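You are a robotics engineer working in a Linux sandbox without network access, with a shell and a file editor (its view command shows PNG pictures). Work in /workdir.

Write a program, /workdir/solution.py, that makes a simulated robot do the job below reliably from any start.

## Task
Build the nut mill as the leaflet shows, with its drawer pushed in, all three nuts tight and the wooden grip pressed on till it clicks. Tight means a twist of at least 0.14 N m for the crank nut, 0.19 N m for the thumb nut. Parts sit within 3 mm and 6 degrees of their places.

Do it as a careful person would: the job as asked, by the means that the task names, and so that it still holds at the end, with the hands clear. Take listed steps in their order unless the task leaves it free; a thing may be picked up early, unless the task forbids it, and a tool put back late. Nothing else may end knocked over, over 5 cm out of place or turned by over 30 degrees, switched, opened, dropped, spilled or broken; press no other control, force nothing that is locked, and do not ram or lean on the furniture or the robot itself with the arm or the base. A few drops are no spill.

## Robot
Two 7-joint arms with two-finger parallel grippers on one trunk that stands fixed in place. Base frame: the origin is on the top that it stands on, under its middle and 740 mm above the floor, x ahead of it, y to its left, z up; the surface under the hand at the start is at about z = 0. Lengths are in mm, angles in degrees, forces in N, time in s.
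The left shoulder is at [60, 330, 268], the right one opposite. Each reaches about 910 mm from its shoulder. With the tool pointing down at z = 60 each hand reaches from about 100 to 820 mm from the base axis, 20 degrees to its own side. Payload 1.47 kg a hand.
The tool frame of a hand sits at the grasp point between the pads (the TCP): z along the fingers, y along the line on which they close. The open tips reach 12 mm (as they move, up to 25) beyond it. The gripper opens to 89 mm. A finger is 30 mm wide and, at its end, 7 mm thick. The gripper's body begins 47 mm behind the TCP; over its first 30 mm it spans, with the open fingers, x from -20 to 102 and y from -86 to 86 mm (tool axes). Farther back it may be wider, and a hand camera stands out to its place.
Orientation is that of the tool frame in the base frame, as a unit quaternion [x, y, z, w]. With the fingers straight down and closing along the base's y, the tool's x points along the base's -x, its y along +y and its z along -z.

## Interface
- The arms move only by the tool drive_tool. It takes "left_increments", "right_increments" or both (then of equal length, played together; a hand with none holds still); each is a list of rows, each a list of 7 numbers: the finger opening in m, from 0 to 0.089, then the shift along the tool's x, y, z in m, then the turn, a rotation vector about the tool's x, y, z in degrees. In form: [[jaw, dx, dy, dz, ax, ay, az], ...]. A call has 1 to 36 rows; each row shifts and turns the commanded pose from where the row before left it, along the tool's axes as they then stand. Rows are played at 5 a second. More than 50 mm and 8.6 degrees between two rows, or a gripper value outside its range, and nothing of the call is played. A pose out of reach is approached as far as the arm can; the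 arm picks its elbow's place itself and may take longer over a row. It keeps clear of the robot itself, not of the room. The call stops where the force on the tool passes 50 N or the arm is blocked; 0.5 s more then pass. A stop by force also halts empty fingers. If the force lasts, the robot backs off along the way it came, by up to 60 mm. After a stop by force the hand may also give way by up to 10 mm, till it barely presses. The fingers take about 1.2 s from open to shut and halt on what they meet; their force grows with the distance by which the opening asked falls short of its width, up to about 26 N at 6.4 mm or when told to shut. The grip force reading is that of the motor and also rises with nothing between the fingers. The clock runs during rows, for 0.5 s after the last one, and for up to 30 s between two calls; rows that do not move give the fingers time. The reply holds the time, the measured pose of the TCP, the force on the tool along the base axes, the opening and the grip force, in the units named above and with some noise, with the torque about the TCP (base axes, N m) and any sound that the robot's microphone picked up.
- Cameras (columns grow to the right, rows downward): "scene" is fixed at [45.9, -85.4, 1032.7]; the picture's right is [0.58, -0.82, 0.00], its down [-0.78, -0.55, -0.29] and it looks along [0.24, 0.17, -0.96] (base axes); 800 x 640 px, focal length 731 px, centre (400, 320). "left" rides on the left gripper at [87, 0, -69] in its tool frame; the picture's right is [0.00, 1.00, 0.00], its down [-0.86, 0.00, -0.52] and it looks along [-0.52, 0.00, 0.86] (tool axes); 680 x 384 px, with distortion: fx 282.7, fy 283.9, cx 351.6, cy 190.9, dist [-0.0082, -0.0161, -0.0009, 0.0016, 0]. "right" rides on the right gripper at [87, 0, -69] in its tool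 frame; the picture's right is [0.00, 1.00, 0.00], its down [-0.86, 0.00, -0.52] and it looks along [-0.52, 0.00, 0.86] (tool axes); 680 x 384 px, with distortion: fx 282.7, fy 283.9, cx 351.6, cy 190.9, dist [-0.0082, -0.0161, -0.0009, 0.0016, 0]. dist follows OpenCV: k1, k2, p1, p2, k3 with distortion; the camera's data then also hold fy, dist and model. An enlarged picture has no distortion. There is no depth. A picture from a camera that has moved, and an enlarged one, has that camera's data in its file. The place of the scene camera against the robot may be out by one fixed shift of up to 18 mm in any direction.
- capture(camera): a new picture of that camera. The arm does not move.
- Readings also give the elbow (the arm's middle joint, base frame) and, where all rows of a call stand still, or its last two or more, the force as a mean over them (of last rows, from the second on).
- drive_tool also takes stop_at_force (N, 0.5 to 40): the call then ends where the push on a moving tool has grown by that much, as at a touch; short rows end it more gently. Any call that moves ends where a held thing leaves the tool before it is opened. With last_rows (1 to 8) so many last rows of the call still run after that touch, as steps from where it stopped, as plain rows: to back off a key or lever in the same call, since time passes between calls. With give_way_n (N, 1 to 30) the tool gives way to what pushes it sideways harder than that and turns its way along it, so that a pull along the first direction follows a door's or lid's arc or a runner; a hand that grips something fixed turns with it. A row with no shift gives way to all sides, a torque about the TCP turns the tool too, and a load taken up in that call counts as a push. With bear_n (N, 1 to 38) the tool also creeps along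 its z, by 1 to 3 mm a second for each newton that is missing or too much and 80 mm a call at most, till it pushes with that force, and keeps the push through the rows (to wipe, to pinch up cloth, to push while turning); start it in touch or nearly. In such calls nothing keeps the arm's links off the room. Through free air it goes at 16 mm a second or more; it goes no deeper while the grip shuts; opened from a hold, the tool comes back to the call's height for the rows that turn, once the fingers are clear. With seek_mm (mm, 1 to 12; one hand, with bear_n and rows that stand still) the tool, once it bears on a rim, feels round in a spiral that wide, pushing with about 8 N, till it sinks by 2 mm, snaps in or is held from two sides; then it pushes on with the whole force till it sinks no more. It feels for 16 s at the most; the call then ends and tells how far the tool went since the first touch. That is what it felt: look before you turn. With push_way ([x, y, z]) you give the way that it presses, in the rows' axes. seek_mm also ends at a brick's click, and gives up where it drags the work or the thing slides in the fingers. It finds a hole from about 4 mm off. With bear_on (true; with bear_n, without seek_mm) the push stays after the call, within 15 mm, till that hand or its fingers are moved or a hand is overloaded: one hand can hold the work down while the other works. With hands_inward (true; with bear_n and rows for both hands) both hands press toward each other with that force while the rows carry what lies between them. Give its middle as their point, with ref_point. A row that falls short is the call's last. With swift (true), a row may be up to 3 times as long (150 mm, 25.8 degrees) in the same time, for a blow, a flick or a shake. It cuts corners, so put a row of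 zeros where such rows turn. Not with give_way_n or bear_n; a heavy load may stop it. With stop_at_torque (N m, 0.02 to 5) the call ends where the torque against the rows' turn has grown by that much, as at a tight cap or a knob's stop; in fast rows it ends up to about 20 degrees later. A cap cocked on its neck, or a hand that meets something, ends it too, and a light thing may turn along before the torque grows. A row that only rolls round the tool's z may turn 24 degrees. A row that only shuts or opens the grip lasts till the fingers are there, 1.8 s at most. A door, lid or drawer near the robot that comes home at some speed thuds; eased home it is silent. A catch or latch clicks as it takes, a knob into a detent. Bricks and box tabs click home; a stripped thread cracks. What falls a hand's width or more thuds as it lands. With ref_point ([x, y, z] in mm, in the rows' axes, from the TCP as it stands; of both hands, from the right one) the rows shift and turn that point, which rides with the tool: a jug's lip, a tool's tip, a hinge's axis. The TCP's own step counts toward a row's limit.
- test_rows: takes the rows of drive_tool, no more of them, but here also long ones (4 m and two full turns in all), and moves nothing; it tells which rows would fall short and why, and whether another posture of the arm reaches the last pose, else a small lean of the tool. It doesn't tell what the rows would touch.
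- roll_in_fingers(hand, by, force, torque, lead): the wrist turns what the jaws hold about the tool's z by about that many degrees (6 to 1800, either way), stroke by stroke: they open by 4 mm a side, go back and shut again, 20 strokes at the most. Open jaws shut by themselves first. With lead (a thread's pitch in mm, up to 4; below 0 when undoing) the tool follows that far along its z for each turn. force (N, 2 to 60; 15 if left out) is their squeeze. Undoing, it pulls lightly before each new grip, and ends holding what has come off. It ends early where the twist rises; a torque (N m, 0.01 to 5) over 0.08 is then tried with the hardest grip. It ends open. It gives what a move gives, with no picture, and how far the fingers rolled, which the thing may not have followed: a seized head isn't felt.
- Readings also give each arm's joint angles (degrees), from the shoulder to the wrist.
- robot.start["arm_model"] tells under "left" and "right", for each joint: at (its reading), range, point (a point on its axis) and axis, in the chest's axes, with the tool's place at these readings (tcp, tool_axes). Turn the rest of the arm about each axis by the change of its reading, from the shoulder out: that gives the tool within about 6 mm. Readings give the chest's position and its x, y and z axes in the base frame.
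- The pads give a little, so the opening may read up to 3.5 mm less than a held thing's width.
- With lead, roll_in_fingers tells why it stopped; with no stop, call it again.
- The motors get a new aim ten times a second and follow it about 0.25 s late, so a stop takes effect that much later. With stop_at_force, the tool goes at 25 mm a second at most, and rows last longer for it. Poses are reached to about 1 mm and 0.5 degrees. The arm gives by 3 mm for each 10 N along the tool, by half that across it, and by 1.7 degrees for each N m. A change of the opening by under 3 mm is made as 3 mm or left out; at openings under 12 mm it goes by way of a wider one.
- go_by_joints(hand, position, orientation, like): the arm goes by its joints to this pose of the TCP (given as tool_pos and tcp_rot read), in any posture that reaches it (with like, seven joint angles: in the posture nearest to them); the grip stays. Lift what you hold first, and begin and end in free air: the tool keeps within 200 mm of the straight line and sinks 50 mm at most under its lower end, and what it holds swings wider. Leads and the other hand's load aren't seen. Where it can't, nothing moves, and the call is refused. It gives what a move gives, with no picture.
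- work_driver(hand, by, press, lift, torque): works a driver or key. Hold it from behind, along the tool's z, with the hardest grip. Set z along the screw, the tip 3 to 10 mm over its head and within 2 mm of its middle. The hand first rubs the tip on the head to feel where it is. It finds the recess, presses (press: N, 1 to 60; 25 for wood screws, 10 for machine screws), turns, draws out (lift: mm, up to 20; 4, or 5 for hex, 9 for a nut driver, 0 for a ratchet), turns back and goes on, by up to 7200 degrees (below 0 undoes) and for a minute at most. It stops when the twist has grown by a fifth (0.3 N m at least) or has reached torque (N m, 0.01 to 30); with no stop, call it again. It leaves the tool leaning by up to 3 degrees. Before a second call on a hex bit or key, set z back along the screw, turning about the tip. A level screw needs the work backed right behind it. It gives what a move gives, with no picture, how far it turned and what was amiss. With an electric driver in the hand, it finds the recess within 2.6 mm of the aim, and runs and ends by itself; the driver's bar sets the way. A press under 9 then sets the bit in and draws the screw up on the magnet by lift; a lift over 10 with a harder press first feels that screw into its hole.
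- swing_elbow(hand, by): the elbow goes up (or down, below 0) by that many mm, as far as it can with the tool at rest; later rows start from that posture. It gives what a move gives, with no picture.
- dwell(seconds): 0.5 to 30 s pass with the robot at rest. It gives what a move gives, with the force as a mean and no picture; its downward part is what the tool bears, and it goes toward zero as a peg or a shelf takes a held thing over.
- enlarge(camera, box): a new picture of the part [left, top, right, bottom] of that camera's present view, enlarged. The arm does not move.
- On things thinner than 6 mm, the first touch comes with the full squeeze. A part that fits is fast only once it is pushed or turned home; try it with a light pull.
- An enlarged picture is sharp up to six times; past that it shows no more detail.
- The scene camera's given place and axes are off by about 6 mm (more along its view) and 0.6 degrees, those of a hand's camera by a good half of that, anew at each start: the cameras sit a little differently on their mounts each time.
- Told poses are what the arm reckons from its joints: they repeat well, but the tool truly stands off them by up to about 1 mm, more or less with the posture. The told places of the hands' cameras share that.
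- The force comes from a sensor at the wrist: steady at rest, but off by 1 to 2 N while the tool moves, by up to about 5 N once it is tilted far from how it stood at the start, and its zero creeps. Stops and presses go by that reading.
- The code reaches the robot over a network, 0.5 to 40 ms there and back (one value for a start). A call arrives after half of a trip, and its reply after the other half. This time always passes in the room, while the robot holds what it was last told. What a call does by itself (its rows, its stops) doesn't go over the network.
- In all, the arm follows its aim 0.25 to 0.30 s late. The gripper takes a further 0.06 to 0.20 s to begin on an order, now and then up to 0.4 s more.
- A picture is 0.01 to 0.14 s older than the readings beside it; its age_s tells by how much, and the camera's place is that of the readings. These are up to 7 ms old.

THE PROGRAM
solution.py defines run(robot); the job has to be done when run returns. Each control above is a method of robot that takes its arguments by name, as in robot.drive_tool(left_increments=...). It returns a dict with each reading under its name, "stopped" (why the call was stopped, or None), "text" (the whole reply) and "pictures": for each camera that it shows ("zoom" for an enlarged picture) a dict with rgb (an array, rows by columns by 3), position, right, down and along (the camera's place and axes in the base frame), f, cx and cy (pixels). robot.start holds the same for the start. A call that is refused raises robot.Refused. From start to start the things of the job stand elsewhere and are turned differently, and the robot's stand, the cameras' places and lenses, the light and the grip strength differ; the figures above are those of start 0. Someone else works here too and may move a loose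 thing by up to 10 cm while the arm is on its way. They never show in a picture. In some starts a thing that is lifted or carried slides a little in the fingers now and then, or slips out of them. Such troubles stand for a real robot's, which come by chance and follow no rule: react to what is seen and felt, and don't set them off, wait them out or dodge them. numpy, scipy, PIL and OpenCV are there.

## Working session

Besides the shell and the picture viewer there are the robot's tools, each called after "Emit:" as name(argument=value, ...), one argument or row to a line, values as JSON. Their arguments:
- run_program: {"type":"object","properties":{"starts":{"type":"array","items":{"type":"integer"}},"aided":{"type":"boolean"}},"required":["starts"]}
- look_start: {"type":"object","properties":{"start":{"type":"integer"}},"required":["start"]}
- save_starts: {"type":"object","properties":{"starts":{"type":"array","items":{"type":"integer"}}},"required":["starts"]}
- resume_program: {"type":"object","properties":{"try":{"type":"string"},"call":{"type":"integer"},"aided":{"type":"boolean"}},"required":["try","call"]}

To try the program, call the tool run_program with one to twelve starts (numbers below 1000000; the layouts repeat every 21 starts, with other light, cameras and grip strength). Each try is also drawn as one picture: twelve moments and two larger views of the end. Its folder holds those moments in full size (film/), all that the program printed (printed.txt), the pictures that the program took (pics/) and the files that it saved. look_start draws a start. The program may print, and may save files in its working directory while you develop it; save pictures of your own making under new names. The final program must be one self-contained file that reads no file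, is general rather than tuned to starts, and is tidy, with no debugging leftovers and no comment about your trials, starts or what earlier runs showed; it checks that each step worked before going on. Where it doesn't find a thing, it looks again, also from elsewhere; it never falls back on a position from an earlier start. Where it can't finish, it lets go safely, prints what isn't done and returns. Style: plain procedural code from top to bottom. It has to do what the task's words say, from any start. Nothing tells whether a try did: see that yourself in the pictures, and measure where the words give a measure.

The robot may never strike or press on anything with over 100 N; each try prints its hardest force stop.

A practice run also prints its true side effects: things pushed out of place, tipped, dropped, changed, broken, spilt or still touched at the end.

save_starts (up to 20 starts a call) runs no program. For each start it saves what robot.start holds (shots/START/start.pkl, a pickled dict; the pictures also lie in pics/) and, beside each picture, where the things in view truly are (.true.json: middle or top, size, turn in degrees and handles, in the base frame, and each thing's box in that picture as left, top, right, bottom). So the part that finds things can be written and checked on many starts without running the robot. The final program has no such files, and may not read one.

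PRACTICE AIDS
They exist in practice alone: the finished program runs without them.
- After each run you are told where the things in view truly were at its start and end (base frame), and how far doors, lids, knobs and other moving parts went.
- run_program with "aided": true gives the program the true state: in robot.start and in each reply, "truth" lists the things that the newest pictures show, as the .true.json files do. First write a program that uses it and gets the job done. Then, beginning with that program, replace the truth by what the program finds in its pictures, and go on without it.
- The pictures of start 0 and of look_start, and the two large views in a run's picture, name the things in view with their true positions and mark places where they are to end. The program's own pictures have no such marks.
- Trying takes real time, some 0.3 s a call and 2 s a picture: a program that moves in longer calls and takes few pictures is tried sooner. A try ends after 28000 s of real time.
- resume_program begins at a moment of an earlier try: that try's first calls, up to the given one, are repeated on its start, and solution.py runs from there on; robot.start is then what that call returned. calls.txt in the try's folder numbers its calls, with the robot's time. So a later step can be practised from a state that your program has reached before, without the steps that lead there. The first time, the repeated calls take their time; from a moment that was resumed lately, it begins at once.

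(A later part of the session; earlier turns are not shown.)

```bash
cd /workdir; cat src/60_handling.py src/70_siting.py
```

```text
# ---------------------------------------------------------------------------------------------
# Taking and setting down
# ---------------------------------------------------------------------------------------------

# How an upright part is held: the spots, the height of the finger tips there, its width between
# the pads, and the headings of the tool in the part's axes.
ANY_WAY = tuple(range(0, 360, 15))
MIDDLE = ((0, 0),)
HOLDS = {
    'drawer': (((0, -18.5),), 14, 54, (90, 270)),
    'ring': (MIDDLE, 10.5, 48, ANY_WAY),
    'shaft': (MIDDLE, 72, 10, ANY_WAY),
    'hopper': (MIDDLE, 37, 84.5, ANY_WAY),
    'spacer': (MIDDLE, 46, 20, ANY_WAY),
    'bar': (MIDDLE, 1.5, 24, (0, 180)),
    'thumb nut': (MIDDLE, 4, 26, ANY_WAY),
    'bush': (MIDDLE, 2, 24, ANY_WAY),
    'collar': (MIDDLE, 3, 28, ANY_WAY),
    'crank': (((28, 0), (42, 0), (56, 0)), 2, 20, (0, 180)),
    'crank nut': (MIDDLE, 4, 22, ANY_WAY),
    'grip': (MIDDLE, 19, 26, ANY_WAY),
}
# Further holds, which only serve to move a part: the crank's pin and the drawer's rear half.
SPARE_HOLDS = {'crank': (((CRANK_THROW, 0),), 14, 8, (60, 90, 120, 240, 270, 300)), 'drawer': (((0, 10), (0, 36)), 14, 54, (90, 270))}
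# The x, y and z of the spots inside a part that the pads may cover, however it lies.
WAISTS = {
    'drawer': ((-16, 0, 16), (-18, 10, 38), (10, 27)), 'bar': ((-35, 0, 35), (-5, 5), (5,)), 'crank': ((20, 38, 53), (-4, 4), (5,)),
    **{kind: ((0,), (0,), heights) for kind, heights in {
        'ring': (6, 12, 18), 'shaft': (55, 75, 92), 'hopper': (6, 50), 'spacer': (10, 30, 50), 'thumb nut': (7, 13),
        'bush': (5,), 'collar': (5, 10), 'crank nut': (7, 13), 'grip': (25,)}.items()}}
# Every way up that a part can be, by tilt and bearing, as the rotation that turns it so.
WAYS_UP = Rotation.from_euler('zy', [(-turn, -tilt) for tilt in range(0, 181, 5) for turn in range(0, 360, 5)], degrees=True).as_matrix()
# These can be built in from how they lie.
LIE_READY = ('grip', 'shaft')
PITCHES = (0, 15, -15, 30, -30, -37, 45, 60)
# The hopper is held aslant, so that the shaft passes beside the palm.
BUILD_PITCH = {'hopper': 35}


def span_of(name, hold, half=17):
    """The least and the greatest y of the part beside fingers that are twice half wide, for a pose of the tool in the part's axes."""
    x, y, z = carry(inverse(hold), surface(shape_of(name))).T
    beside = y[(np.abs(x) < half) & (z < 26)]
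    return beside.min(initial=0), beside.max(initial=0)


def gape_for(name, hold):
    """The opening in which the fingers go round the part."""
    return np.clip(2 * np.abs(span_of(name, hold)).max() + 9, 17, WIDEST)


def holding_pose(spot, width, heading, pitch, shy=0):
    """The tool's pose with its lowest finger corner level with the spot, and its pads above it or shy of it."""
    axes, tip = tool_axes(heading, pitch), finger_reach(width)
    pad = axes @ (-8 * np.clip(pitch / 30, -1, 1), 0, tip - 6) + spin((0, 0, heading)) @ (shy * np.sign(pitch), 0, 0)
    corner = axes @ (-15.5 * np.sign(pitch), 0, tip)
    return pose_at(np.subtract(spot, (pad[0], pad[1], corner[2])), axes)


def upright_holds(name, pitch):
    """Tool poses, in the part's axes, that hold it as it stands."""
    spots, tips, width, headings = HOLDS[kind_of(name)]
    return [holding_pose((*spot, tips), width, heading, pitch) for spot in spots for heading in headings]


def holds_on(work, name, pitches, makeshift=False, shy=0):
    """Tool poses, in the part's axes, that hold it if it rests ready: the usual ones, or makeshifts for a tight spot."""
    pose, form, kind = pose_of(work, name), shape_of(name), kind_of(name)
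    spots, tips, width, headings = SPARE_HOLDS.get(kind, HOLDS[kind]) if makeshift else HOLDS[kind]
    if tilt_of(pose) < 30:
        holds = [(holding_pose((*spot, 1.5 if makeshift and tips < 5 else tips), width, heading, pitch, shy), spot)
                 for pitch, spot, heading in product(pitches, spots, headings)]
        # The pads have to reach well past the middle of its top, or they squeeze it out.
        return [hold for hold, spot in holds if carry(inverse(hold), (*spot, form['high'][2]))[2] < finger_reach(width) - 3.5]
    if tilt_of(pose) > 125 or kind not in LIE_READY:
        return []
    spots, headings = carry(pose, [(0, 0, min(tips + more, form['high'][2] - 3)) for more in (6, 12)]), (0, 180)
    if makeshift and kind == 'grip':
        spots, headings = [middle_of(form, pose)], (90, 270)
    floor = carry(pose, surface(form))[:, 2].min() + 1.5
    return [inverse(pose) @ holding_pose((x, y, max(floor, z - 9)), width, bearing(pose[:3, 2]) + heading, pitch, shy)
            for pitch, (x, y, z), heading in product(pitches, spots, headings)]


def settling(name):
    """For each way up: how low the part reaches, how roughly it settles, and whether it ends upright (0), lying (1) or over (2)."""
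    form, ups = shape_of(name), WAYS_UP[:, 2]
    if 'settling' not in form:
        grid = np.stack(np.meshgrid(*map(spread, form['low'], form['high'], (1.7, 1.7, 1.7))), -1).reshape(-1, 3)
        lows = np.array([(surface(form) @ up).min() for up in ups])
        heights = ups @ grid[buried(form, grid, 0)].mean(0) - lows
        nearby = [np.flatnonzero(ups @ up > np.cos(np.radians(11))) for up in ups]
        rests = np.array([ways[heights[ways].argmin()] for ways in nearby])
        for _ in range(6):
            rests = rests[rests]
        ends = np.digitize(-np.abs(ups[rests, 2]) if kind_of(name) in TWO_FACED else -ups[rests, 2], (-0.8, 0.8))
        falls = heights - heights[rests] + np.degrees(np.arccos((ups * ups[rests]).sum(1).clip(max=1))) / 8
        form['settling'] = lows, np.where([np.ptp(ends[ways]) for ways in nearby], 1e3, falls), ends
    return form['settling']


def releases(name, hold):
    """Ways (cost, rotation, height) to let go of a part that is held so, for the hand to stay off the table; the best first."""
    (lows, falls, ends), ups, gape = settling(name), WAYS_UP[:, 2], gape_for(name, hold)
    hand = np.vstack([corners(solid, hold) for solid in hand_shape(gape)['solids'] + finger_blocks(gape - 9)[:2]])
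    heights = (lows + 0.8 - (ups @ hand.T).min(1)).clip(0)
    _, rolls, leans = np.degrees(np.arccos((-ups @ hold[:3, :3]).clip(-1, 1))).T
    costs = 50 * ends + falls + heights + (leans / 25) ** 2 + ((rolls - 90) / 20) ** 2 + 4 * ((ups[:, 2] < 1) | (heights > 3))
    best = {np.argmin(costs + 1e3 * (leans > most)) for most in (82, 62, 47, 32)}
    return [(costs[i], WAYS_UP[i], heights[i]) for i in sorted(best, key=costs.__getitem__) if falls[i] + heights[i] < 35]


def release_cost(name, hold):
    return min((cost for cost, _, _ in releases(name, hold)), default=np.inf)


def fallen_holds(work, name):
    """Lists of holds on a part that lies anyhow; those come first from which it can best be stood up."""
    pose, skin, spots = pose_of(work, name), surface(shape_of(name)), list(product(*WAISTS[kind_of(name)]))
    up, turned_part, options = pose[2, :3], kind_of(name) in (*ROUND, 'shaft'), []
    ways = [units(np.cross(UP, up + (1e-6, 0, 0))), UP] if turned_part else np.eye(3)
    for across, spot in product([side * way for way in ways for side in (-1, 1) if abs(way @ up) < 0.55], spots):
        down = units(across * (across @ up) - up)
        level = np.c_[np.cross(across, down), across, down]
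        low, high = span_of(name, pose_at(spot - 20 * down, level), 5)
        width = high - low
        for pitch, aside, depth in product(PITCHES, (0, -9, 9) if turned_part else (0,), (5, 9, 14)):
            hold = pose_at(spot, level @ spin((0, pitch, 0))) @ pose_at((aside, (low + high) / 2, depth - finger_reach(width)))
            if gape_for(name, hold) - 10.5 < width < 86 and extent(hand_shape(width), pose @ hold)[0][2] > 1 and \
                    distance_to(hand_shape(width + 9), carry(inverse(hold), skin)).min() > 1.5:
                options.append((release_cost(name, hold) + (pitch / 35) ** 2 + abs(aside) / 6 + (14 - depth) / 4, hold))
    holds = [hold for _, hold in ranked(options, lambda option: option[0])]
    yaws = ANY_WAY if turned_part and abs(up[2]) > 0.85 else (0,)
    for first, last in ((0, 6), (6, 20), (20, 60), (60, len(holds))):
        group = [turned((0, 0, yaw)) @ hold for hold in holds[first:last] for yaw in yaws]
        yield group[::len(group) // 300 * 6 + 1]
    # As a last resort the fingers come askew, and turn the part as they shut.
    pivot = pose_at(middle_of(shape_of(name), np.eye(4)))
    yield [pivot @ turned(yaw * up) @ inverse(pivot) @ hold for hold in holds[::len(holds) // 60 + 1] for yaw in (-20, 20, -40, 40)]


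def holds_to_move(work, name):
    """Lists of holds in which the part can be moved, the best first."""
    usual = holds_on(work, name, PITCHES)
    yield [hold for hold in usual if release_cost(name, hold) < 50] if tilt_of(pose_of(work, name)) > 30 else []
    yield usual
    for shy in (0, 4, 8, 12):
        yield holds_on(work, name, PITCHES, makeshift=True, shy=shy)
    if tilt_of(pose_of(work, name)) > 5:
        yield from fallen_holds(work, name)


def approach(work, hand, name, holds, suits):
    """Brings the open hand above the part, for the best of the holds that suits; gives that hold."""
    pose, cloud = pose_of(work, name), obstacles(work, [name])
    top = extent(shape_of(name), pose)[1][2]

    def height(hold):
        return top + 25 - extent(hand_shape(gape_for(name, hold)), pose @ hold)[0][2]

    def cost(hold):
        return awkwardness(work, hand, pose @ hold, gape_for(name, hold), cloud, height(hold)) + (180 - tilt_of(pose @ hold)) / 12

    for hold in islice(filter(suits, ranked(holds, cost)), 10):
        park(work, other_hand(hand))
        work['jaw'][hand] = gape_for(name, hold)
        if travel(work, hand, shifted(pose @ hold, height(hold) * UP), [pose @ hold]):
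            return hold
    return None


def take(work, hand, name, holds, suits):
    """Picks the part up in one of the holds that suits, if the hand can."""
    for _ in range(3):
        hold, expected = approach(work, hand, name, holds, suits), pose_of(work, name)
        if hold is None:
            return False
        expect(work, hand, name, 7, 7.5)
        goal = pose_of(work, name) @ hold
        if angle_between(goal[:3, 0], (expected @ hold)[:3, 0]) < 20 and \
                fits(work, hand, goal, work['jaw'][hand], obstacles(work, [name])):
            break
    else:
        return False
    up = units(UP - goal[:3, 1] * goal[2, 1])
    settle(work, hand, shifted(goal, (tool_pose(work, hand)[2, 3] - goal[2, 3] - 18) * up / up[2]), 0.5)
    short = push_to(work, hand, goal, 4)
    if short > 3:
        raise RuntimeError(f'something is in the way of the fingers at the {name}')
    settle(work, hand, shifted(goal, max(short, 0) * up), 0.4)
    work['things'][name] = {'hand': hand, 'in hand': inverse(tool_pose(work, hand)) @ pose_of(work, name), 'doubt': 0}
    work['things'][name]['in hand'][1, 3] = inverse(hold)[1, 3]
    set_jaw(work, hand, 0)
    show(work, hand, 'gripped ' + name)
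    note_held(work, hand, name)
    foot = extent(shape_of(name), pose_of(work, name))[0][2]
    rise(work, hand, np.max(around(obstacles(work), pose_of(work, name)[:3, 3], 12)[:, 2] - foot + 8, initial=35))
    return True


def let_go(work, hand, name, pose):
    """Opens the fingers and lifts them clear of the part, which is to stay at that pose."""
    work['things'][name] = {'pose': pose, 'doubt': 2}
    set_jaw(work, hand, opening_of(work, hand) + 9)
    tips = extent(hand_shape(work['jaw'][hand]), tool_pose(work, hand))[0][2]
    rise(work, hand, max(extent(shape_of(name), pose)[1][2] + 25 - tips, 25))


def gap_map(work, cloud):
    """The level distance from each cell of the table to the cloud or the table's bounds."""
    low, high = work['table']
    free = np.ones(((high - low) / CELL).astype(int) + 1, np.uint8)
    free[[0, -1]] = free[:, [0, -1]] = 0
    free[cell_of(work, cloud)] = 0
    return cv2.distanceTransform(free, cv2.DIST_L2, 5) * CELL


def cell_of(work, points):
    low, high = work['table']
    index = ((points[..., :2].clip(low, high - CELL / 2) - low) / CELL + 0.49).astype(int)
    return index[..., 0], index[..., 1]


def free_places(work, hand, name):
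    """Places where the part may be left for the builder, the best first."""
    cloud = np.vstack([obstacles(work, [name]), work['kept free']])
    cells, form = level_cells(*work['table']), shape_of(name)
    room, tall = (gap_map(work, some)[cell_of(work, cells)] for some in (cloud, cloud[cloud[:, 2] > 100]))
    room -= np.linalg.norm((form['high'] - form['low'])[:2]) / 2
    reach = {arm: np.linalg.norm(cells[..., :2] - work['shoulder'][arm][:2], axis=-1) for arm in HANDS}
    cost = (np.linalg.norm(cells - pose_of(work, name)[:3, 3], axis=-1) / 10 + 2 * (40 - room).clip(0) + (110 - tall).clip(0)
            + (260 - np.minimum(*reach.values())).clip(0) + (np.maximum(reach[hand], reach[work['builder']]) - 560).clip(0) / 2
            + (190 - cells[..., 0]).clip(0))
    cost[room < 14] = np.inf
    places = []
    while len(places) < 8 and np.isfinite(cost.min()):
        places.append(cells[np.unravel_index(cost.argmin(), cost.shape)])
        cost[np.linalg.norm(cells - places[-1], axis=-1) < 50] = np.inf
    return places


def let_settle(work, hand, name, pose):
    """Opens the fingers and draws them back from a part that has yet to settle; then looks how it lies."""
    del work['things'][name]
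    set_jaw(work, hand, opening_of(work, hand) + 9)
    push_to(work, hand, tool_pose(work, hand) @ pose_at((0, 0, -30)), 5)
    rise(work, hand, 70)
    score, pose = examine(work, name, pose)
    if score < FAINT:
        raise RuntimeError(f'the {name} has not stayed where it was put')
    note_pose(work, name, pose, 1)


def go_to_set_down(work, hand, name, suits):
    """Carries the held part over a place where the builder can take it again; gives the pose to let it go in."""
    form, cloud, hold = shape_of(name), obstacles(work), hold_on(work, name)
    wanted = [other for other in upright_holds(name, BUILD_PITCH.get(name, 0))[::-1] if suits(other)]

    def cost(pose):
        easy = tilt_of(pose) > 1 or any(awkwardness(work, work['builder'], pose @ other, gape_for(name, other), cloud) < 3
                                        for other in wanted)
        return awkwardness(work, hand, shifted(pose @ hold, 3 * UP), gape_for(name, hold), cloud, 40) + (0 if easy else 5)

    for (_, axes, height), place in product(releases(name, hold), free_places(work, hand, name)):
        for pose in ranked([resting(form, spin((0, 0, yaw)) @ axes, place + height * UP) for yaw in range(0, 360, 30)], cost)[:2]:
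            if travel(work, hand, shifted(pose @ hold, 30 * UP), [pose @ hold]):
                return pose
    raise RuntimeError(f'there is no place to set the {name} down')


def set_down(work, hand, name, suits=lambda hold: True):
    """Leaves the held part on the table, upright if it can."""
    for _ in range(5):
        pose = go_to_set_down(work, hand, name, suits)
        if not has_slid(work, hand, name):
            short = push_to(work, hand, shifted(pose @ hold_on(work, name), -4 * UP), 3) - 4
            show(work, hand, 'set down %s short %.1f %s' % (name, short, P(pose)))
            if short < 5 and tilt_of(pose) < 1 and pose[2, 3] < 3:
                return let_go(work, hand, name, shifted(pose, -pose[2, 3] * UP))
            if short < 5:
                return let_settle(work, hand, name, pose)
            work['clutter'] = np.vstack([work['clutter'], (*middle_of(shape_of(name), pose)[:2], short, 10)])
            rise(work, hand, 40)
    raise RuntimeError(f'the {name} does not get down to the table')


def move_aside(work, name, suits=lambda hold: True, waiting=()):
    """Moves a part to a free place, with either hand, and first its neighbours if they are in the way."""
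    for _ in range(8):
        for holds in holds_to_move(work, name):
            for hand in (work['builder'], other_hand(work['builder'])):
                if take(work, hand, name, holds, partial(releases, name)):
                    return set_down(work, hand, name, suits)
        skin = carry(pose_of(work, name), surface(shape_of(name)))
        gaps = {other: distance_to(shape_of(other), carry(inverse(pose_of(work, other)), skin)).min()
                for other in loose_parts(work) if other not in (name, *waiting)}
        if min(gaps.values(), default=np.inf) < 50 and len(waiting) < 2:
            move_aside(work, min(gaps, key=gaps.get), waiting=(name, *waiting))
        else:
            # The heights of unknown things are upper bounds; the fingers feel their way where they are lowered.
            near = np.linalg.norm(work['clutter'][:, :2] - skin[:, :2].mean(0), axis=1) < 120
            work['clutter'][near, 2] = work['clutter'][near, 2] / 2 - 6
    raise RuntimeError(f'no hand can take the {name}')


def fetch(work, name, suits):
    """Gets the part into the builder's hand, in a hold that suits."""
    for _ in range(7):
        if name not in work['things']:
            # It may lie hidden under a part that leans on it.
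            for other in loose_parts(work):
                if 8 < tilt_of(pose_of(work, other)) < 30:
                    move_aside(work, other)
            raise RuntimeError(f'the {name} is not to be seen')
        if held_by(work, work['builder']) == name:
            return
        pitches = (BUILD_PITCH.get(name, 0),) if tilt_of(pose_of(work, name)) < 30 else (-30, -15, 0, 45)
        if take(work, work['builder'], name, holds_on(work, name, pitches), suits):
            return
        move_aside(work, name, suits)
    raise RuntimeError(f'the {name} cannot be taken as it has to be held')
# ---------------------------------------------------------------------------------------------
# Giving the mill room: it is dragged by its posts till every step can be done on it
# ---------------------------------------------------------------------------------------------

PLINTH = block(-80, 80, -65, 65, 0, 6)
RUNWAY = block(-47, 47, -178, -65, 0, 6)
DRAWER_WAY = (flat_pose(0, -114, 12.5), flat_pose(0, -59, 12.5))
TRAIL = 120
# How the fingers go round the crank's pin, and over and under its grip: height, pitch, rolls, how far
# the grasp point stays before the pin, how far the hand may point aside from its arm, and opening.
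FORKS = {'pin': (189.5, 80, (0,), 6, 55, 26), 'grip': (181.5, 90, (-90, 90), 13, 100, 66)}


def drag_outcome(side, vector):
    """How the mill moves, in its own axes, when a post is dragged: it trails like a cart."""
    post, back, poses = np.array([side * POST_X, 0.0, 0]), np.array([-side, 0.0, 0]), []
    for _ in range(10):
        trailing, post = post + TRAIL * back, post + vector / 10
        back = (trailing - post) / np.linalg.norm(trailing - post)
        poses.append(flat_pose(*(post + POST_X * back)[:2], 0, bearing(-side * back)))
    return poses[4::5]


DRAGS = [(side, vector, drag_outcome(side, vector)) for side in (-1, 1) for angle in (0, 45, -45, 100, -100)
         for vector in [spin((0, 0, angle)) @ (side * 45, 0, 0)]]


def border_of(area):
    return frame(area['low'][0], area['high'][0], area['low'][1], area['high'][1], 0)[::4, :3]


def pushing_poses(y):
    """Tool poses, in the mill's axes, with the edge of the shut fingers toward the drawer's knob."""
    return [holding_pose((0, y, 21), 0, heading, 0) for heading in (90, 270)]


def forking_hand(work, part):
    """The helper holds the pin while the builder turns the nut; the builder squeezes the grip."""
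    return work['builder'] if part == 'grip' else other_hand(work['builder'])


def forks(work, part, crank, cloud):
    """The poses, each after its cost, in which the fingers stand on both sides of that part of the crank."""
    hand, pin, (z, pitch, rolls, back, leeway, opening) = forking_hand(work, part), carry(crank, (CRANK_THROW, 0, 0)), FORKS[part]
    shoulder, options = work['shoulder'][hand], []
    for aside, roll in product((0, -15, 15, -30, 30), rolls):
        heading = yaw_of(crank) + 180 + aside
        if abs(wrap(heading - bearing(pin - shoulder))) < leeway:
            pose = pose_at((*pin[:2], z), tool_axes(heading, pitch)) @ flat_pose(0, 0, -back, roll)
            folded = max(240 - np.linalg.norm((carry(pose, (0, 0, -300)) - shoulder)[:2]), 0)
            cost = max(awkwardness(work, hand, pose @ pose_at((0, 0, out)), opening, cloud) for out in (0, -50))
            options.append((cost + folded / 40 + abs(aside) / 40, pose))
    return ranked(options, lambda option: option[0])


def fork_cost(work, part, crank, cloud):
    return min((cost for cost, _ in forks(work, part, crank, cloud)), default=np.inf)


def drawer_hold_suits(work, mill, hold, cloud):
    return all(fits(work, work['builder'], mill @ pose @ hold, gape_for('drawer', hold), cloud, 50) for pose in DRAWER_WAY)


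def hands_can_work(work, mill, cloud):
    """Whether the hands have the room and the reach for the drawer and the nuts with the mill at that pose."""
    hand = work['builder']
    nuts = [[mill @ holding_pose((x, 0, 138), 26, heading, 0) for heading in range(0, 360, 45)] for x in (-POST_X, POST_X)]
    return (any(drawer_hold_suits(work, mill, hold, cloud) for hold in upright_holds('drawer', 0))
            and any(fits(work, hand, mill @ pose, 0, cloud, 50) for pose in pushing_poses(-140))
            and all(hand_room(work, pose, 35, cloud) > 4 for poses in nuts for pose in poses)
            and all(any(awkwardness(work, hand, pose, 35, cloud) < 4 for pose in poses) for poses in nuts)
            and any(fork_cost(work, 'pin', mill @ turned((0, 0, yaw)), cloud) < 5 for yaw in range(0, 360, 30)))


def plan_drags(work):
    """The fewest drags that give the mill room, as a list of indices into DRAGS."""
    loose = loose_parts(work)
    cloud = obstacles(work, ['body', *loose])
    low, middle, high = (gap_map(work, cloud[cloud[:, 2] >= z]) for z in (0, 125, 210))
    centres = np.array([middle_of(shape_of(name), pose_of(work, name)) for name in loose])
    sizes = np.array([np.linalg.norm((shape_of(name)['high'] - shape_of(name)['low'])[:2]) / 2.4 for name in loose])
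    posts = np.array([(-POST_X, 0, 0), (POST_X, 0, 0)])

    def spots(mills, points):
        return np.einsum('nij,kj->nki', mills[:, :3, :3], points) + mills[:, None, :3, 3]

    def gap(grid, mills, points):
        return grid[cell_of(work, spots(mills, points))].min(1)

    def reach(mills, hand, points):
        return np.linalg.norm((spots(mills, points) - work['shoulder'][hand])[..., :2], axis=-1)

    def swept(mills, area):
        local = np.einsum('nji,nkj->nki', mills[:, :2, :2], centres[:, :2] - mills[:, None, :2, 3])
        beyond = np.maximum(area['low'][:2] - local, local - area['high'][:2])
        return np.linalg.norm(beyond.clip(0), axis=-1) < sizes + 15

    def roomy(mills, spare):
        near = reach(mills, work['builder'], posts)
        return ((gap(low, mills, border_of(RUNWAY)) > 4 + spare) & (gap(high, mills, posts) > 116 + spare)
                & (near.min(1) > 255 + spare) & (near.max(1) < 610 - spare)
                & (reach(mills, other_hand(work['builder']), posts).mean(1) < 940 - spare))

    mills, plans, cleared = pose_of(work, 'body')[None], [[]], np.zeros((1, len(loose)), bool)
    best, least, seen = None, np.inf, set()
    while len(mills) and len(plans[0]) < min(least, 12):
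        costs = len(plans[0]) + 1.5 * (cleared | swept(mills, RUNWAY)).sum(1) * bool(plans[0])
        costs[~roomy(mills, 14 if plans[0] else 0)] = np.inf
        for i in np.argsort(costs)[:12]:
            if costs[i] < least and hands_can_work(work, mills[i], cloud):
                best, least = plans[i], costs[i]
        onward, room = [], np.minimum(gap(low, mills, border_of(PLINTH)) - 1, 16)
        for number, (side, _, (half, whole)) in enumerate(DRAGS):
            post, ends = posts[[(side + 1) // 2]], mills @ whole
            able = (gap(low, mills @ half, border_of(PLINTH)) >= room) & (gap(low, ends, border_of(PLINTH)) >= room)
            for at in (mills, ends):
                able &= (gap(middle, at, post) > 55) & (np.abs(reach(at, work['builder'], post)[:, 0] - 440) < 240)
            more = cleared | swept(mills @ half, PLINTH) | swept(ends, PLINTH)
            onward += [(more[i].sum(), ends[i], plans[i] + [number], more[i]) for i in np.flatnonzero(able)]
        fresh = []
        for _, mill, plan, more in sorted(onward, key=lambda option: option[0]):
            key = (round(mill[0, 3] / 18), round(mill[1, 3] / 18), round(yaw_of(mill) / 12))
            if key not in seen:
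                seen.add(key)
                fresh.append((mill, plan, more))
        mills, plans, cleared = np.array([f[0] for f in fresh]), [f[1] for f in fresh], np.array([f[2] for f in fresh])
    if best is None:
        raise RuntimeError('there is no place to work on the mill')
    return best


def drag(work, side, vector):
    hand, mill = work['builder'], pose_of(work, 'body')
    cloud, others, way = obstacles(work), obstacles(work, ['body']), mill[:3, :3] @ vector
    holds = [holding_pose((side * POST_X, 0, 80), 8, bearing(vector) + heading, 0) for heading in ANY_WAY]

    def cost(hold):
        return (awkwardness(work, hand, mill @ hold, 22, cloud, 80) + awkwardness(work, hand, shifted(mill @ hold, way), 22, others, 80)
                + 3 * abs(hold[:3, 0] @ vector) / np.linalg.norm(vector))

    work['jaw'][hand] = 22
    for hold in ranked(holds, cost)[:5]:
        if travel(work, hand, shifted(mill @ hold, 85 * UP), [mill @ hold, shifted(mill @ hold, way)]):
            break
    else:
        raise RuntimeError('the post cannot be reached')
    expect(work, hand, 'body', 6, 5)
    mill = pose_of(work, 'body')
    settle(work, hand, shifted(mill @ hold, 70 * UP), 0.5)
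    if push_to(work, hand, mill @ hold, 6) > 3:
        raise RuntimeError('something is in the way of the fingers at the post')
    set_jaw(work, hand, 0)
    short = push_to(work, hand, shifted(mill @ hold, way), 32)
    show(work, hand, 'dragged %.1f' % short)
    set_jaw(work, hand, 22)
    rise(work, hand, 100)
    note_pose(work, 'body', mill @ drag_outcome(side, vector * (1 - short / np.linalg.norm(vector)))[-1], 5)
    expect(work, hand, 'body', 18, 15)


def in_the_way(work, area, margin):
    """The loose parts within the margin of some points of the table."""
    gaps = gap_map(work, area)
    return [name for name in loose_parts(work)
            if gaps[cell_of(work, carry(pose_of(work, name), surface(shape_of(name))))].min() < margin]


def site_mill(work):
    """Drags the mill to where it has room, and clears the drawer's way into it."""
    for _ in range(40):
        plan, mills = plan_drags(work), [pose_of(work, 'body')]
        for number in plan:
            mills += [mills[-1] @ pose for pose in DRAGS[number][2]]
        area = np.vstack([carry(mill, surface(shape([PLINTH]))) for mill in mills[1:]] + [carry(mills[-1], surface(shape([RUNWAY])))])
        work['kept free'] = np.c_[area, np.zeros(len(area))]
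        blockers = [name for name in in_the_way(work, area, 14 if plan else 6) if plan or name != 'drawer']
        log('   plan', plan, 'to', P(mills[-1]), 'blockers', blockers)
        if blockers:
            move_aside(work, blockers[0])
        elif plan:
            park(work, other_hand(work['builder']))
            drag(work, *DRAGS[plan[0]][:2])
        else:
            return
    raise RuntimeError('the mill does not get to where it has room')
```

```bash
cd /workdir; cat src/80_steps.py
```

```text
# ---------------------------------------------------------------------------------------------
# The steps of the leaflet
# ---------------------------------------------------------------------------------------------

# For each part: where its foot ends in the mill's axes, the height of what it has to pass over,
# and what it is aimed at.
SEATS = {
    'drawer': ((0, -19.5, 10), 85, 'body'),
    'ring': ((0, 0, 63.9), 70, 'body'),
    'shaft': ((0, 0, 57), 88, 'body'),
    'hopper': ((0, 0, 70), 181, 'ring'),
    'spacer 1': ((-POST_X, 0, 64), 146, 'post'),
    'spacer 2': ((POST_X, 0, 64), 146, 'post'),
    'bar': ((0, 0, 124), 181, 'body'),
    'thumb nut 1': ((-POST_X, 0, 134), 146, 'post'),
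    'thumb nut 2': ((POST_X, 0, 134), 146, 'post'),
    'bush': ((0, 0, 134), 181, 'tip'),
    'collar': ((0, 0, 144), 181, 'tip'),
    'crank': ((0, 0, 159.5), 181, 'tip'),
    'crank nut': ((0, 0, 170), 181, 'tip'),
    'grip': ((CRANK_THROW, 0, 169), 192, 'pin'),
}
# The things that those guides belong to.
OWNERS = {'body': 'body', 'ring': 'ring', 'post': 'body', 'tip': 'shaft', 'pin': 'crank'}
# How far above its seat the hand lets a part go: spacers slide the last of the way, beside the
# hopper's rim, and nuts are screwed down.
LET_GO_ABOVE = {'spacer': 13, 'thumb nut': 10, 'crank nut': 7, 'grip': 1}
# The thread's pitch and the twist that a nut is tightened with.
THREADS = {'thumb nut': (1.25, 0.3), 'crank nut': (1.0, 0.23)}
STROKE = 150
NUT_GAPE = 35
CRANK_YAW = -45
REGRIPS = 5
# Shifts and turns that are tried in turn where a part does not go down.
NUDGES = ((0, 0, 0), (0.9, 0, 12), (-0.9, 0, -12), (0, 0.9, 24), (0, -0.9, -24), (0, 0, 36), (0, 0, -36), (0, 0, 45))


def note_built(work, name, pose):
    work['things'][name] = {'on': 'body', 'seat': inverse(pose_of(work, 'body')) @ pose, 'doubt': 0}


def slide_in(work, hand):
    """Carries the held drawer into the slot, as far as the fingers can go; tells whether it got there."""
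    before, inside = (pose_of(work, 'body') @ pose @ hold_on(work, 'drawer') for pose in DRAWER_WAY)
    if push_to(work, hand, before, 4) > 2:
        rise(work, hand, 60)
        if has_slid(work, hand, 'drawer'):
            return False
        raise RuntimeError('something lies before the slot')
    for aside in (0, 1.2, -1.2, 2.4, -2.4):
        shift = pose_of(work, 'body')[:3, 0] * aside
        settle(work, hand, shifted(before, shift))
        if has_slid(work, hand, 'drawer'):
            rise(work, hand, 60)
            return False
        short = push_to(work, hand, shifted(inside, shift), 6)
        show(work, hand, 'drawer short %.1f' % short)
        if short < 8:
            return True
        go_straight(work, hand, shifted(before, shift), 8)
    raise RuntimeError('the drawer does not enter the slot')


def clear_round_mill(work):
    """Moves aside the parts that would be hard to get at once the mill has grown beside them."""
    mill, cloud = pose_of(work, 'body'), obstacles(work, loose_parts(work))
    for name in PARTS[1:]:
        if name in loose_parts(work) and gap_between(pose_of(work, name), mill) < 190:
            pose, holds = pose_of(work, name), holds_on(work, name, PITCHES)
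            if not any(awkwardness(work, work['builder'], pose @ hold, gape_for(name, hold), cloud, 40) < 4 for hold in holds):
                log('   hemmed in', name)
                move_aside(work, name)
        cloud = np.vstack([cloud, cloud_of(name, mill @ pose_at(SEATS[name][0]))])


def insert_drawer(work):
    hand = work['builder']
    site_mill(work)
    clear_round_mill(work)
    mill, cloud = pose_of(work, 'body'), obstacles(work, ['drawer'])

    def suits(hold):
        return drawer_hold_suits(work, mill, hold, cloud)

    for _ in range(REGRIPS):
        fetch(work, 'drawer', suits)
        way = [mill @ pose @ hold_on(work, 'drawer') for pose in DRAWER_WAY]
        if not carry_over(work, hand, 'drawer', [shifted(way[0], 75 * UP), *way]):
            raise RuntimeError('there is no way to carry the drawer')
        if not has_slid(work, hand, 'drawer') and slide_in(work, hand):
            return let_go(work, hand, 'drawer', pose_of(work, 'drawer'))
        set_down(work, hand, 'drawer', suits)
    raise RuntimeError('the drawer keeps sliding in the fingers')


def push_drawer(work):
    """Pushes the drawer home by its knob."""
    hand = work['builder']
    for force in (5, 8):
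        mill, cloud = pose_of(work, 'body'), obstacles(work)
        work['jaw'][hand] = 0
        starts = [start for y in (-160, -138) for start in ranked(pushing_poses(y), lambda pose: awkwardness(work, hand, mill @ pose, 0, cloud, 50))]
        start = next((pose for pose in starts if travel(work, hand, shifted(mill @ pose, 45 * UP), [mill @ pose])), None)
        if start is None or push_to(work, hand, mill @ start, 4) > 3:
            del work['things']['drawer']
            raise RuntimeError('the fingers do not get before the drawer')
        home = shifted(start, (0, -86 - start[1, 3], 0))
        push_to(work, hand, mill @ home, force)
        show(work, hand, 'pushed ' + P(inverse(mill) @ tool_pose(work, hand)))
        go_straight(work, hand, mill @ shifted(home, (0, -26, 0)), 8)
        note_built(work, 'drawer', mill @ pose_at(SEATS['drawer'][0]))
        rise(work, hand, 100)
        set_jaw(work, hand, 60)
        expect(work, hand, 'body', 5, 2.5)
        if not measure(work, hand, 'drawer', 8):
            break
        log('   drawer at', P(work['things']['drawer']['seat']))
        if abs(work['things']['drawer']['seat'][1, 3] - SEATS['drawer'][0][1]) < 2:
            return
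    del work['things']['drawer']
    raise RuntimeError('the drawer is not seen all the way in')


def in_slot(work):
    """Whether the drawer has entered its slot; one that is seen nowhere is looked for there."""
    if 'drawer' not in work['things']:
        return True
    pose = inverse(pose_of(work, 'body')) @ pose_of(work, 'drawer')
    return abs(pose[0, 3]) < 8 and -112 < pose[1, 3] < 0 and abs(yaw_of(pose)) < 15


def fit_drawer(work):
    if not in_slot(work):
        insert_drawer(work)
    note_built(work, 'drawer', pose_of(work, 'body') @ DRAWER_WAY[1])
    push_drawer(work)
    work['kept free'] = np.zeros((0, 4))


def base_for(work, name):
    """The axes that the part's seat is told in, as far as they are known now."""
    owner = pose_of(work, OWNERS[SEATS[name][2]])
    return flat_pose(*owner[:2, 3], 0, yaw_of(owner))


def seats_for(work, name):
    """The poses in which the part may sit."""
    yaws = {'bar': (0, 180), 'crank': (0, 90, 180, 270)}.get(name, ANY_WAY)
    return [base_for(work, name) @ flat_pose(*SEATS[name][0], yaw) for yaw in yaws]


def guide_of(work, name):
    """The shape and the pose of what the part is aimed at, and the things that may hide it."""
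    place, _, guide = SEATS[name]
    if guide == 'body':
        return form_of(work, 'body'), pose_of(work, 'body'), neighbours(work, 'body')
    others = [(shape_of(other), pose_of(work, other)) for other in (*riders(work, 'body'), name) if other != OWNERS[guide]]
    return SHAPES[guide], pose_of(work, OWNERS[guide]) @ flat_pose(place[0] * (guide == 'post'), 0), others


def peek_poses(work, hand, name, over):
    """Poses near the given one from which the hand's camera sees the guide past the held part, the best first."""
    form, pose, others = guide_of(work, name)
    fingers, in_hand = shape(finger_blocks(opening_of(work, hand))), work['things'][name]['in hand']
    others, cloud = [thing for thing in others if thing[0] is not shape_of(name)], obstacles(work)

    def cost(tool):
        view = dict(camera_of(work, hand, tool), screens=[(fingers, tool), (shape_of(name), tool @ in_hand)])
        shown = len(visible_edges(form, pose, view, others)[0]) + 1
        strain = awkwardness(work, hand, tool, opening_of(work, hand), cloud, load=load_of(work, hand))
        # The crank sags, so the height of its pin is in doubt.
        slant = angle_between(view['pose'][:3, 3] - middle_of(form, pose), UP) * (name == 'grip')
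        return np.linalg.norm(tool[:3, 3] - over[:3, 3]) / 130 - np.log(shown) + strain / 5 + slant / 15

    ahead = np.cross(UP, over[:3, 1])
    return ranked([shifted(over, up * UP + aside * over[:3, 1] - back * ahead)
                   for up in (6, 40, 95) for aside in (0, 30, -30) for back in (0, 60, 120)], cost)


def aim(work, hand, name):
    """Measures where the part has to go."""
    guide = SEATS[name][2]
    if guide == 'body':
        return expect(work, hand, guide, 4, 2.5)
    form, rough, others = guide_of(work, name)
    reach, swing = 8 if guide == 'pin' else 4, 20 * (name == 'crank')
    views = [look(work, hand, corners(form, rough, reach + 5))]
    pose, match = find_near(form, rough, views, reach, swing, others, LEVEL_PLAY * (1, 1, 1, 1, 1, swing / 10))
    log('   aim', guide, P(pose), 'moved', (pose - rough)[:3, 3], '%.1f' % wrap(yaw_of(pose) - yaw_of(rough)), '%.2f' % match)
    if match < 0.3:
        raise RuntimeError(f'the {OWNERS[guide]} is not where it was')
    note_pose(work, OWNERS[guide], pose @ inverse(rough) @ pose_of(work, OWNERS[guide]))


def carry_over(work, hand, name, way):
    """Brings the held part to the first pose of its way, and measures its guide; tells whether it could."""
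    if not any(travel(work, hand, pose, way) for pose in peek_poses(work, hand, name, way[0])[:2]):
        return False
    log('   peek', way[0][:3, :3].T @ (tool_pose(work, hand) - way[0])[:3, 3])
    aim(work, hand, name)
    return travel(work, hand, way[0], way[1:])


def lower_onto(work, hand, name, seat, height):
    """Lowers the held part, feeling for its seat; gives the seat, or None if the part has to be gripped anew."""
    low, cloud, clear = LET_GO_ABOVE.get(kind_of(name), 0), obstacles(work), seat[2, 3] + height
    for x, y, yaw in NUDGES if name == 'crank' else NUDGES[:5]:
        turn, slid = turned((0, 0, yaw * (name == 'crank'))), has_slid(work, hand, name)
        goal = seat @ pose_at((x, y, low)) @ turn @ hold_on(work, name)
        if slid and ('nut' in name or not fits(work, hand, goal, opening_of(work, hand) + 9, cloud)):
            break
        settle(work, hand, shifted(goal, (height - low) * UP))
        short = push_to(work, hand, shifted(goal, -2 * UP * (kind_of(name) != 'spacer')), 4 if 'nut' in name or name == 'grip' else 7) - 2
        show(work, hand, 'down %s short %.1f' % (name, short))
        if short < 2:
            return seat @ turn
        height = low + short + 3
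        rise(work, hand, 3)
    rise(work, hand, clear - pose_of(work, name)[2, 3])
    return None


def stroke_from(pose):
    """The poses through which the tool turns in a stroke at a nut."""
    return [pose @ turned((0, 0, angle)) for angle in (0, STROKE / 2, STROKE)]


def put_on(work, name):
    """Fetches a part and lowers it onto its seat, still holding it; gives the seat."""
    hand, ((_, _, z), top, _) = work['builder'], SEATS[name]
    low, height = LET_GO_ABOVE.get(kind_of(name), 0), top + 10 - z
    cloud = obstacles(work, [name])

    def at_seat(seat, hold):
        return stroke_from(shifted(seat @ hold, low * UP))[:3 if 'nut' in name else 1]

    def cost(seat, hold):
        later = min(fork_cost(work, 'pin', seat, cloud), 10) if name == 'crank' else 0
        return later + max(awkwardness(work, hand, pose, gape_for(name, hold), cloud, height - low) for pose in at_seat(seat, hold))

    def suits(hold):
        return hold[2, 0] > -0.1 and any(np.isfinite(cost(seat, hold)) for seat in seats_for(work, name))

    for _ in range(REGRIPS):
        fetch(work, name, suits)
        work['tried'].add(name)
        hold, base = hold_on(work, name), base_for(work, name)
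        for seat in ranked(seats_for(work, name), partial(cost, hold=hold))[:6]:
            if carry_over(work, hand, name, [shifted(seat @ hold, height * UP), *at_seat(seat, hold)]):
                reached = lower_onto(work, hand, name, base_for(work, name) @ inverse(base) @ seat, height)
                if reached is not None:
                    return reached
                break
        set_down(work, hand, name, suits)
    raise RuntimeError(f'the {name} does not get to its seat')


def seen_seated(work, hand, name, seat):
    """The part's pose on or above its seat, if the hand's camera shows it there."""
    form, others = shape_of(name), things_near(work, seat[:3, 3], name)
    views = [look(work, hand, corners(form, seat, 12))]
    shifts = [z * UP + aside * tool_pose(work, hand)[:3, 1] for z in np.arange(-3, 14, 0.5) for aside in np.arange(-2, 2.1, 0.5)]
    pose = sweep(form, [seat], views, np.array(shifts), 0.7, others)[0]
    play = np.array([0.3, 0.3, 1, 4, 4, 4] if name == 'crank' else [0.3, 0.3, 1, 0, 0, 0])
    pose, match = fit(form, pose, views, play, others=others)
    log('   seated', name, (pose - seat)[:3, 3], 'tilt %.1f' % tilt_of(pose), '%.2f' % match, '%.2f' % colour_match(kind_of(name), pose, views))
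    return pose if match * colour_match(kind_of(name), pose, views) > 0.2 else None


def find_on_mill(work, name, seats):
    """Looks for the part on those seats, from where the builder is and then from other sides."""
    hand = work['builder']
    out = bearing(pose_of(work, 'body')[:3, 3] - work['shoulder'][hand])
    for roll in (None, 0, 100, -100):
        for seat in seats:
            if roll is None or go_to_see(work, hand, corners(shape_of(name), seat), out + roll, (0, 0, 60)):
                pose = seen_seated(work, hand, name, seat)
                if pose is not None:
                    return pose
    work['things'].pop(name, None)
    raise RuntimeError(f'the {name} is not to be seen')


def lost_on_the_way(work, name):
    """Whether the part has been in the builder's hand and is now seen nowhere on the table."""
    return name in work['tried'] and name not in work['things']


def fit_part(work, name):
    hand = work['builder']
    if name == 'grip':
        work['heard'] = ''
        find_crank(work)
    seats = seats_for(work, name)[:4 if name == 'crank' else 1]
    if not lost_on_the_way(work, name):
        seats = [put_on(work, name)]
        if name == 'bar':
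            # The crank's weight leans the shaft as far as its play allows; the bar takes up its own play the other way.
            against = spin((0, 0, yaw_of(pose_of(work, 'body')) + CRANK_YAW)) @ (-1, 0, 0)
            push_to(work, hand, shifted(seats[0] @ hold_on(work, name), against), 3)
            show(work, hand, 'bar set')
        let_go(work, hand, name, seats[0])
    pose = find_on_mill(work, name, seats)
    if pose[2, 3] > seats[0][2, 3] + (9 if name == 'grip' else 2.5):
        note_pose(work, name, pose)
        raise RuntimeError(f'the {name} stands too high')
    note_built(work, name, pose if name == 'crank' else seats[0])


def fork(work, part, opening):
    """Sets the fingers on both sides of the crank's pin or grip and shuts them to that opening, if it can."""
    hand, cloud = forking_hand(work, part), obstacles(work, ['crank', 'grip'])
    work['jaw'][hand] = FORKS[part][-1]
    work['forked'].setdefault(part, []).append(yaw_of(pose_of(work, 'crank')))
    for _, pose in forks(work, part, pose_of(work, 'crank'), cloud):
        if travel(work, hand, pose @ pose_at((0, 0, -50)), [pose]):
            settle(work, hand, pose @ pose_at((0, 0, -40)), 0.5)
            short = push_to(work, hand, pose, 4)
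            show(work, hand, 'fork short %.1f' % short)
            if short < 6:
                set_jaw(work, hand, opening)
                return True
            go_straight(work, hand, pose @ pose_at((0, 0, -50)))
    return False


def unfork(work, part):
    hand = forking_hand(work, part)
    set_jaw(work, hand, FORKS[part][-1])
    go_straight(work, hand, tool_pose(work, hand) @ pose_at((0, 0, -50)))
    park(work, hand)


def screw_down(work, name):
    """Turns the nut under the builder's fingers till it is tight."""
    hand, (pitch, torque) = work['builder'], THREADS[kind_of(name)]
    start, lowest = tool_pose(work, hand), (pose_of(work, name) @ upright_holds(name, 0)[0])[2, 3]
    for _ in range(32):
        stopped = call(work, 'roll_in_fingers', hand=hand, by=STROKE, lead=pitch, torque=torque)['stopped']
        work['jaw'][hand] = opening_of(work, hand)
        show(work, hand, 'rolled %s' % joints_of(work, hand))
        if np.linalg.norm((tool_pose(work, hand) - start)[:2, 3]) > 7:
            work['things'][name] = {'pose': flat_pose(*tool_pose(work, hand)[:2, 3], SEATS[name][0][2]), 'doubt': 2}
            raise RuntimeError(f'the {name} has come off its thread')
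        if stopped:
            break
        start[2, 3] = max(tool_pose(work, hand)[2, 3], lowest)
        settle(work, hand, start, 0.6)
    pose = seen_seated(work, hand, name, pose_of(work, name))
    if pose is None:
        del work['things'][name]
        raise RuntimeError(f'the {name} is not seen on its thread')
    if 'rose to the torque' not in (stopped or '') or pose[2, 3] > SEATS[name][0][2] + 2:
        raise RuntimeError(f'the {name} does not get down and tight')


def find_crank(work):
    """Looks which way the crank points."""
    hand, form, others = work['builder'], SHAPES['crank'], neighbours(work, 'crank')
    hub = np.append(pose_of(work, 'shaft')[:2, 3], SEATS['crank'][0][2] - 1)
    out, circle = bearing(hub - work['shoulder'][hand]), hub + rim(95, 20)[:, :3]
    for roll in (0, 100, -100):
        if go_to_see(work, hand, circle, out + roll, (-50, 0, 80)):
            views = [look(work, hand, circle)]
            rough = max(range(0, 360, 4), key=lambda yaw: colour_share(form, flat_pose(*hub, yaw), RED, views))
            poses = [flat_pose(*hub, rough + yaw) @ turned((0, sag, 0)) for yaw in range(-10, 11, 2) for sag in (0, 6)]
            pose = sweep(form, poses, views, level_grid(2, 1), 1, others)[0]
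            pose, match = fit(form, pose, views, np.array([0.5, 0.5, 0.5, 1, 1, 2]), others=others)
            log('   crank', P(pose), 'off', pose[:3, 3] - hub, '%.2f' % match)
            if match * colour_match('crank', pose, views) > 0.16:
                note_pose(work, 'crank', flat_pose(*hub, bearing(carry(pose, (CRANK_THROW, 0, 0)) - hub)))
                if built(work, 'grip'):
                    note_pose(work, 'grip', seats_for(work, 'grip')[0])
                return
    raise RuntimeError('the crank is not to be seen')


def turn_crank(work, turn):
    """Turns the crank by its grip, or by its pin as long as that is bare."""
    hand, crank = work['builder'], pose_of(work, 'crank')
    tips, width = (188, 26) if built(work, 'grip') else (174, 8)
    spots = [carry(flat_pose(*crank[:2, 3], 0, yaw_of(crank) + angle), (CRANK_THROW, 0, tips))
             for angle in np.linspace(0, turn, int(abs(turn) / 4) + 2)]
    cloud, opening = obstacles(work, ['grip', 'crank']), width + 12
    arcs = [[holding_pose(spot, width, heading, 0) for spot in spots] for heading in ANY_WAY]
    work['jaw'][hand] = opening
    for arc in ranked(arcs, lambda arc: max(awkwardness(work, hand, pose, opening, cloud) for pose in arc[::4] + arc[-1:]))[:4]:
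        if travel(work, hand, shifted(arc[0], 45 * UP), arc[::4] + arc[-1:]):
            if push_to(work, hand, arc[0], 4) > 3:
                raise RuntimeError('something is in the way of the fingers at the crank')
            set_jaw(work, hand, 0)
            drive(work, hand, [shifted(pose, 2 * UP) for pose in arc[1:] + arc[-1:]], stop_at_force=12)
            show(work, hand, 'turned %.0f' % turn)
            set_jaw(work, hand, opening)
            rise(work, hand, 50)
            return find_crank(work)
    raise RuntimeError('there is no way to turn the crank')


def ready_crank(work, part):
    """Turns the crank to where a hand can get at its pin or grip, away from where that has been tried."""
    find_crank(work)
    cloud, crank = obstacles(work, ['crank', 'grip', *loose_parts(work)]), pose_of(work, 'crank')

    def cost(turn):
        yaw = yaw_of(crank) + turn
        tried = sum(max(6 - abs(wrap(yaw - other)) / 10, 0) for other in work['forked'].get(part, ()))
        return fork_cost(work, part, flat_pose(*crank[:2, 3], 0, yaw), cloud) + tried + (abs(turn) / 200 if turn else -2.5)

    turn = min(sorted(range(-180, 180, 20), key=abs), key=cost)
    if turn:
        turn_crank(work, turn)


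def return_to_nut(work, name):
    """Sets the open fingers round a nut that stands on its thread."""
    hand = work['builder']
    strokes, cloud = [stroke_from(pose_of(work, name) @ hold) for hold in upright_holds(name, 0)], obstacles(work, [name])
    work['jaw'][hand] = NUT_GAPE
    strokes = ranked(strokes, lambda stroke: max(awkwardness(work, hand, pose, NUT_GAPE, cloud, 45) for pose in stroke))
    if not any(travel(work, hand, shifted(stroke[0], 45 * UP), stroke) for stroke in strokes[:4]):
        raise RuntimeError(f'there is no way to the {name}')
    push_to(work, hand, shifted(tool_pose(work, hand), -41 * UP), 4)


def fit_nut(work, name):
    hand = work['builder']
    if lost_on_the_way(work, name):
        seats = seats_for(work, name)[:1]
        find_on_mill(work, name, seats)
        note_built(work, name, seats[0])
    if name == 'crank nut':
        ready_crank(work, 'pin')
    if built(work, name):
        return_to_nut(work, name)
    else:
        note_built(work, name, put_on(work, name))
    try:
        if name == 'crank nut' and not fork(work, 'pin', 13):
            raise RuntimeError('the crank cannot be held')
        screw_down(work, name)
    finally:
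        set_jaw(work, hand, NUT_GAPE)
        rise(work, hand, 45)
        if name == 'crank nut' and opening_of(work, other_hand(hand)) < 20:
            unfork(work, 'pin')


def press_from_above(work, force):
    """Presses on the grip's head with the shut fingers; the arm and the crank give a good way under that."""
    hand, cloud = work['builder'], obstacles(work, ['grip'])
    poses = [holding_pose((*pose_of(work, 'grip')[:2, 3], 194), 0, heading, 0) for heading in ANY_WAY]
    work['jaw'][hand] = 0
    for pose in ranked(poses, lambda pose: awkwardness(work, hand, pose, 0, cloud, 40))[:4]:
        if travel(work, hand, shifted(pose, 34 * UP), [pose]):
            push_to(work, hand, shifted(pose, -force * UP), force)
            show(work, hand, 'pressed')
            return rise(work, hand, 40)


def press_grip(work):
    """Squeezes the grip onto its pin, with a finger under the crank; if that brings no click, presses it from above."""
    ready_crank(work, 'grip')
    if fork(work, 'grip', 0):
        call(work, 'dwell', seconds=1.5)
        show(work, work['builder'], 'pinched')
        unfork(work, 'grip')
    for force in (18, 32):
        if 'snap' not in work['heard']:
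            press_from_above(work, force)
    if 'snap' not in work['heard']:
        point_crank(work)
        raise RuntimeError('the grip does not click')


def point_crank(work):
    """Turns the crank to where the leaflet shows it."""
    def miss():
        return wrap(yaw_of(pose_of(work, 'body')) + CRANK_YAW - yaw_of(pose_of(work, 'crank')))

    find_crank(work)
    for _ in range(5):
        if abs(miss()) > 2:
            turn_crank(work, miss())
    if abs(miss()) > 3:
        raise RuntimeError('the crank does not stay where it is turned to')


STEPS = [('fitting the drawer', fit_drawer)]
STEPS += [(f'fitting the {name}', partial(fit_nut if 'nut' in name else fit_part, name=name)) for name in PARTS[1:]]
STEPS += [('pressing the grip on', press_grip), ('turning the crank to its place', point_crank)]


def make_safe(work):
    """Lifts the hands clear, and leaves what they hold on the table."""
    for hand in HANDS:
        if tool_pose(work, hand)[2, 3] < 250:
            push_to(work, hand, shifted(tool_pose(work, hand), 70 * UP), 15)
    for hand in HANDS:
        name = held_by(work, hand)
        if name:
            has_slid(work, hand, name)
            set_down(work, hand, name)


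def attempt(work, step, *arguments):
    """Does a step and tells whether it worked."""
    try:
        step(work, *arguments)
        return True
    except Exception as mishap:
        print(f'At {work["readings"]["time"]:.0f} s: {mishap}.')
        work['mishaps'].append(str(mishap))
        log('MISHAP', mishap if isinstance(mishap, RuntimeError) else traceback.format_exc())
        checkpoint(work, 'mishap%d' % work['calls'])
        return False


def hopeless(work):
    """Whether the present step has gone wrong too often, or the same way again and again."""
    return len(work['mishaps']) > 15 or any(work['mishaps'].count(mishap) > 4 for mishap in work['mishaps'])


def run(robot):
    work, done = begin(robot), 0
    while done < len(STEPS) and not hopeless(work):
        if attempt(work, survey):
            while done < len(STEPS) and attempt(work, STEPS[done][1]):
                done, work['mishaps'] = done + 1, []
                checkpoint(work, 'step%d' % done)
        attempt(work, make_safe)
    for hand in HANDS:
        attempt(work, park, hand)
    print('Not done: ' + ', '.join(what for what, _ in STEPS[done:]) if done < len(STEPS) else 'The nut mill is built.')
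```

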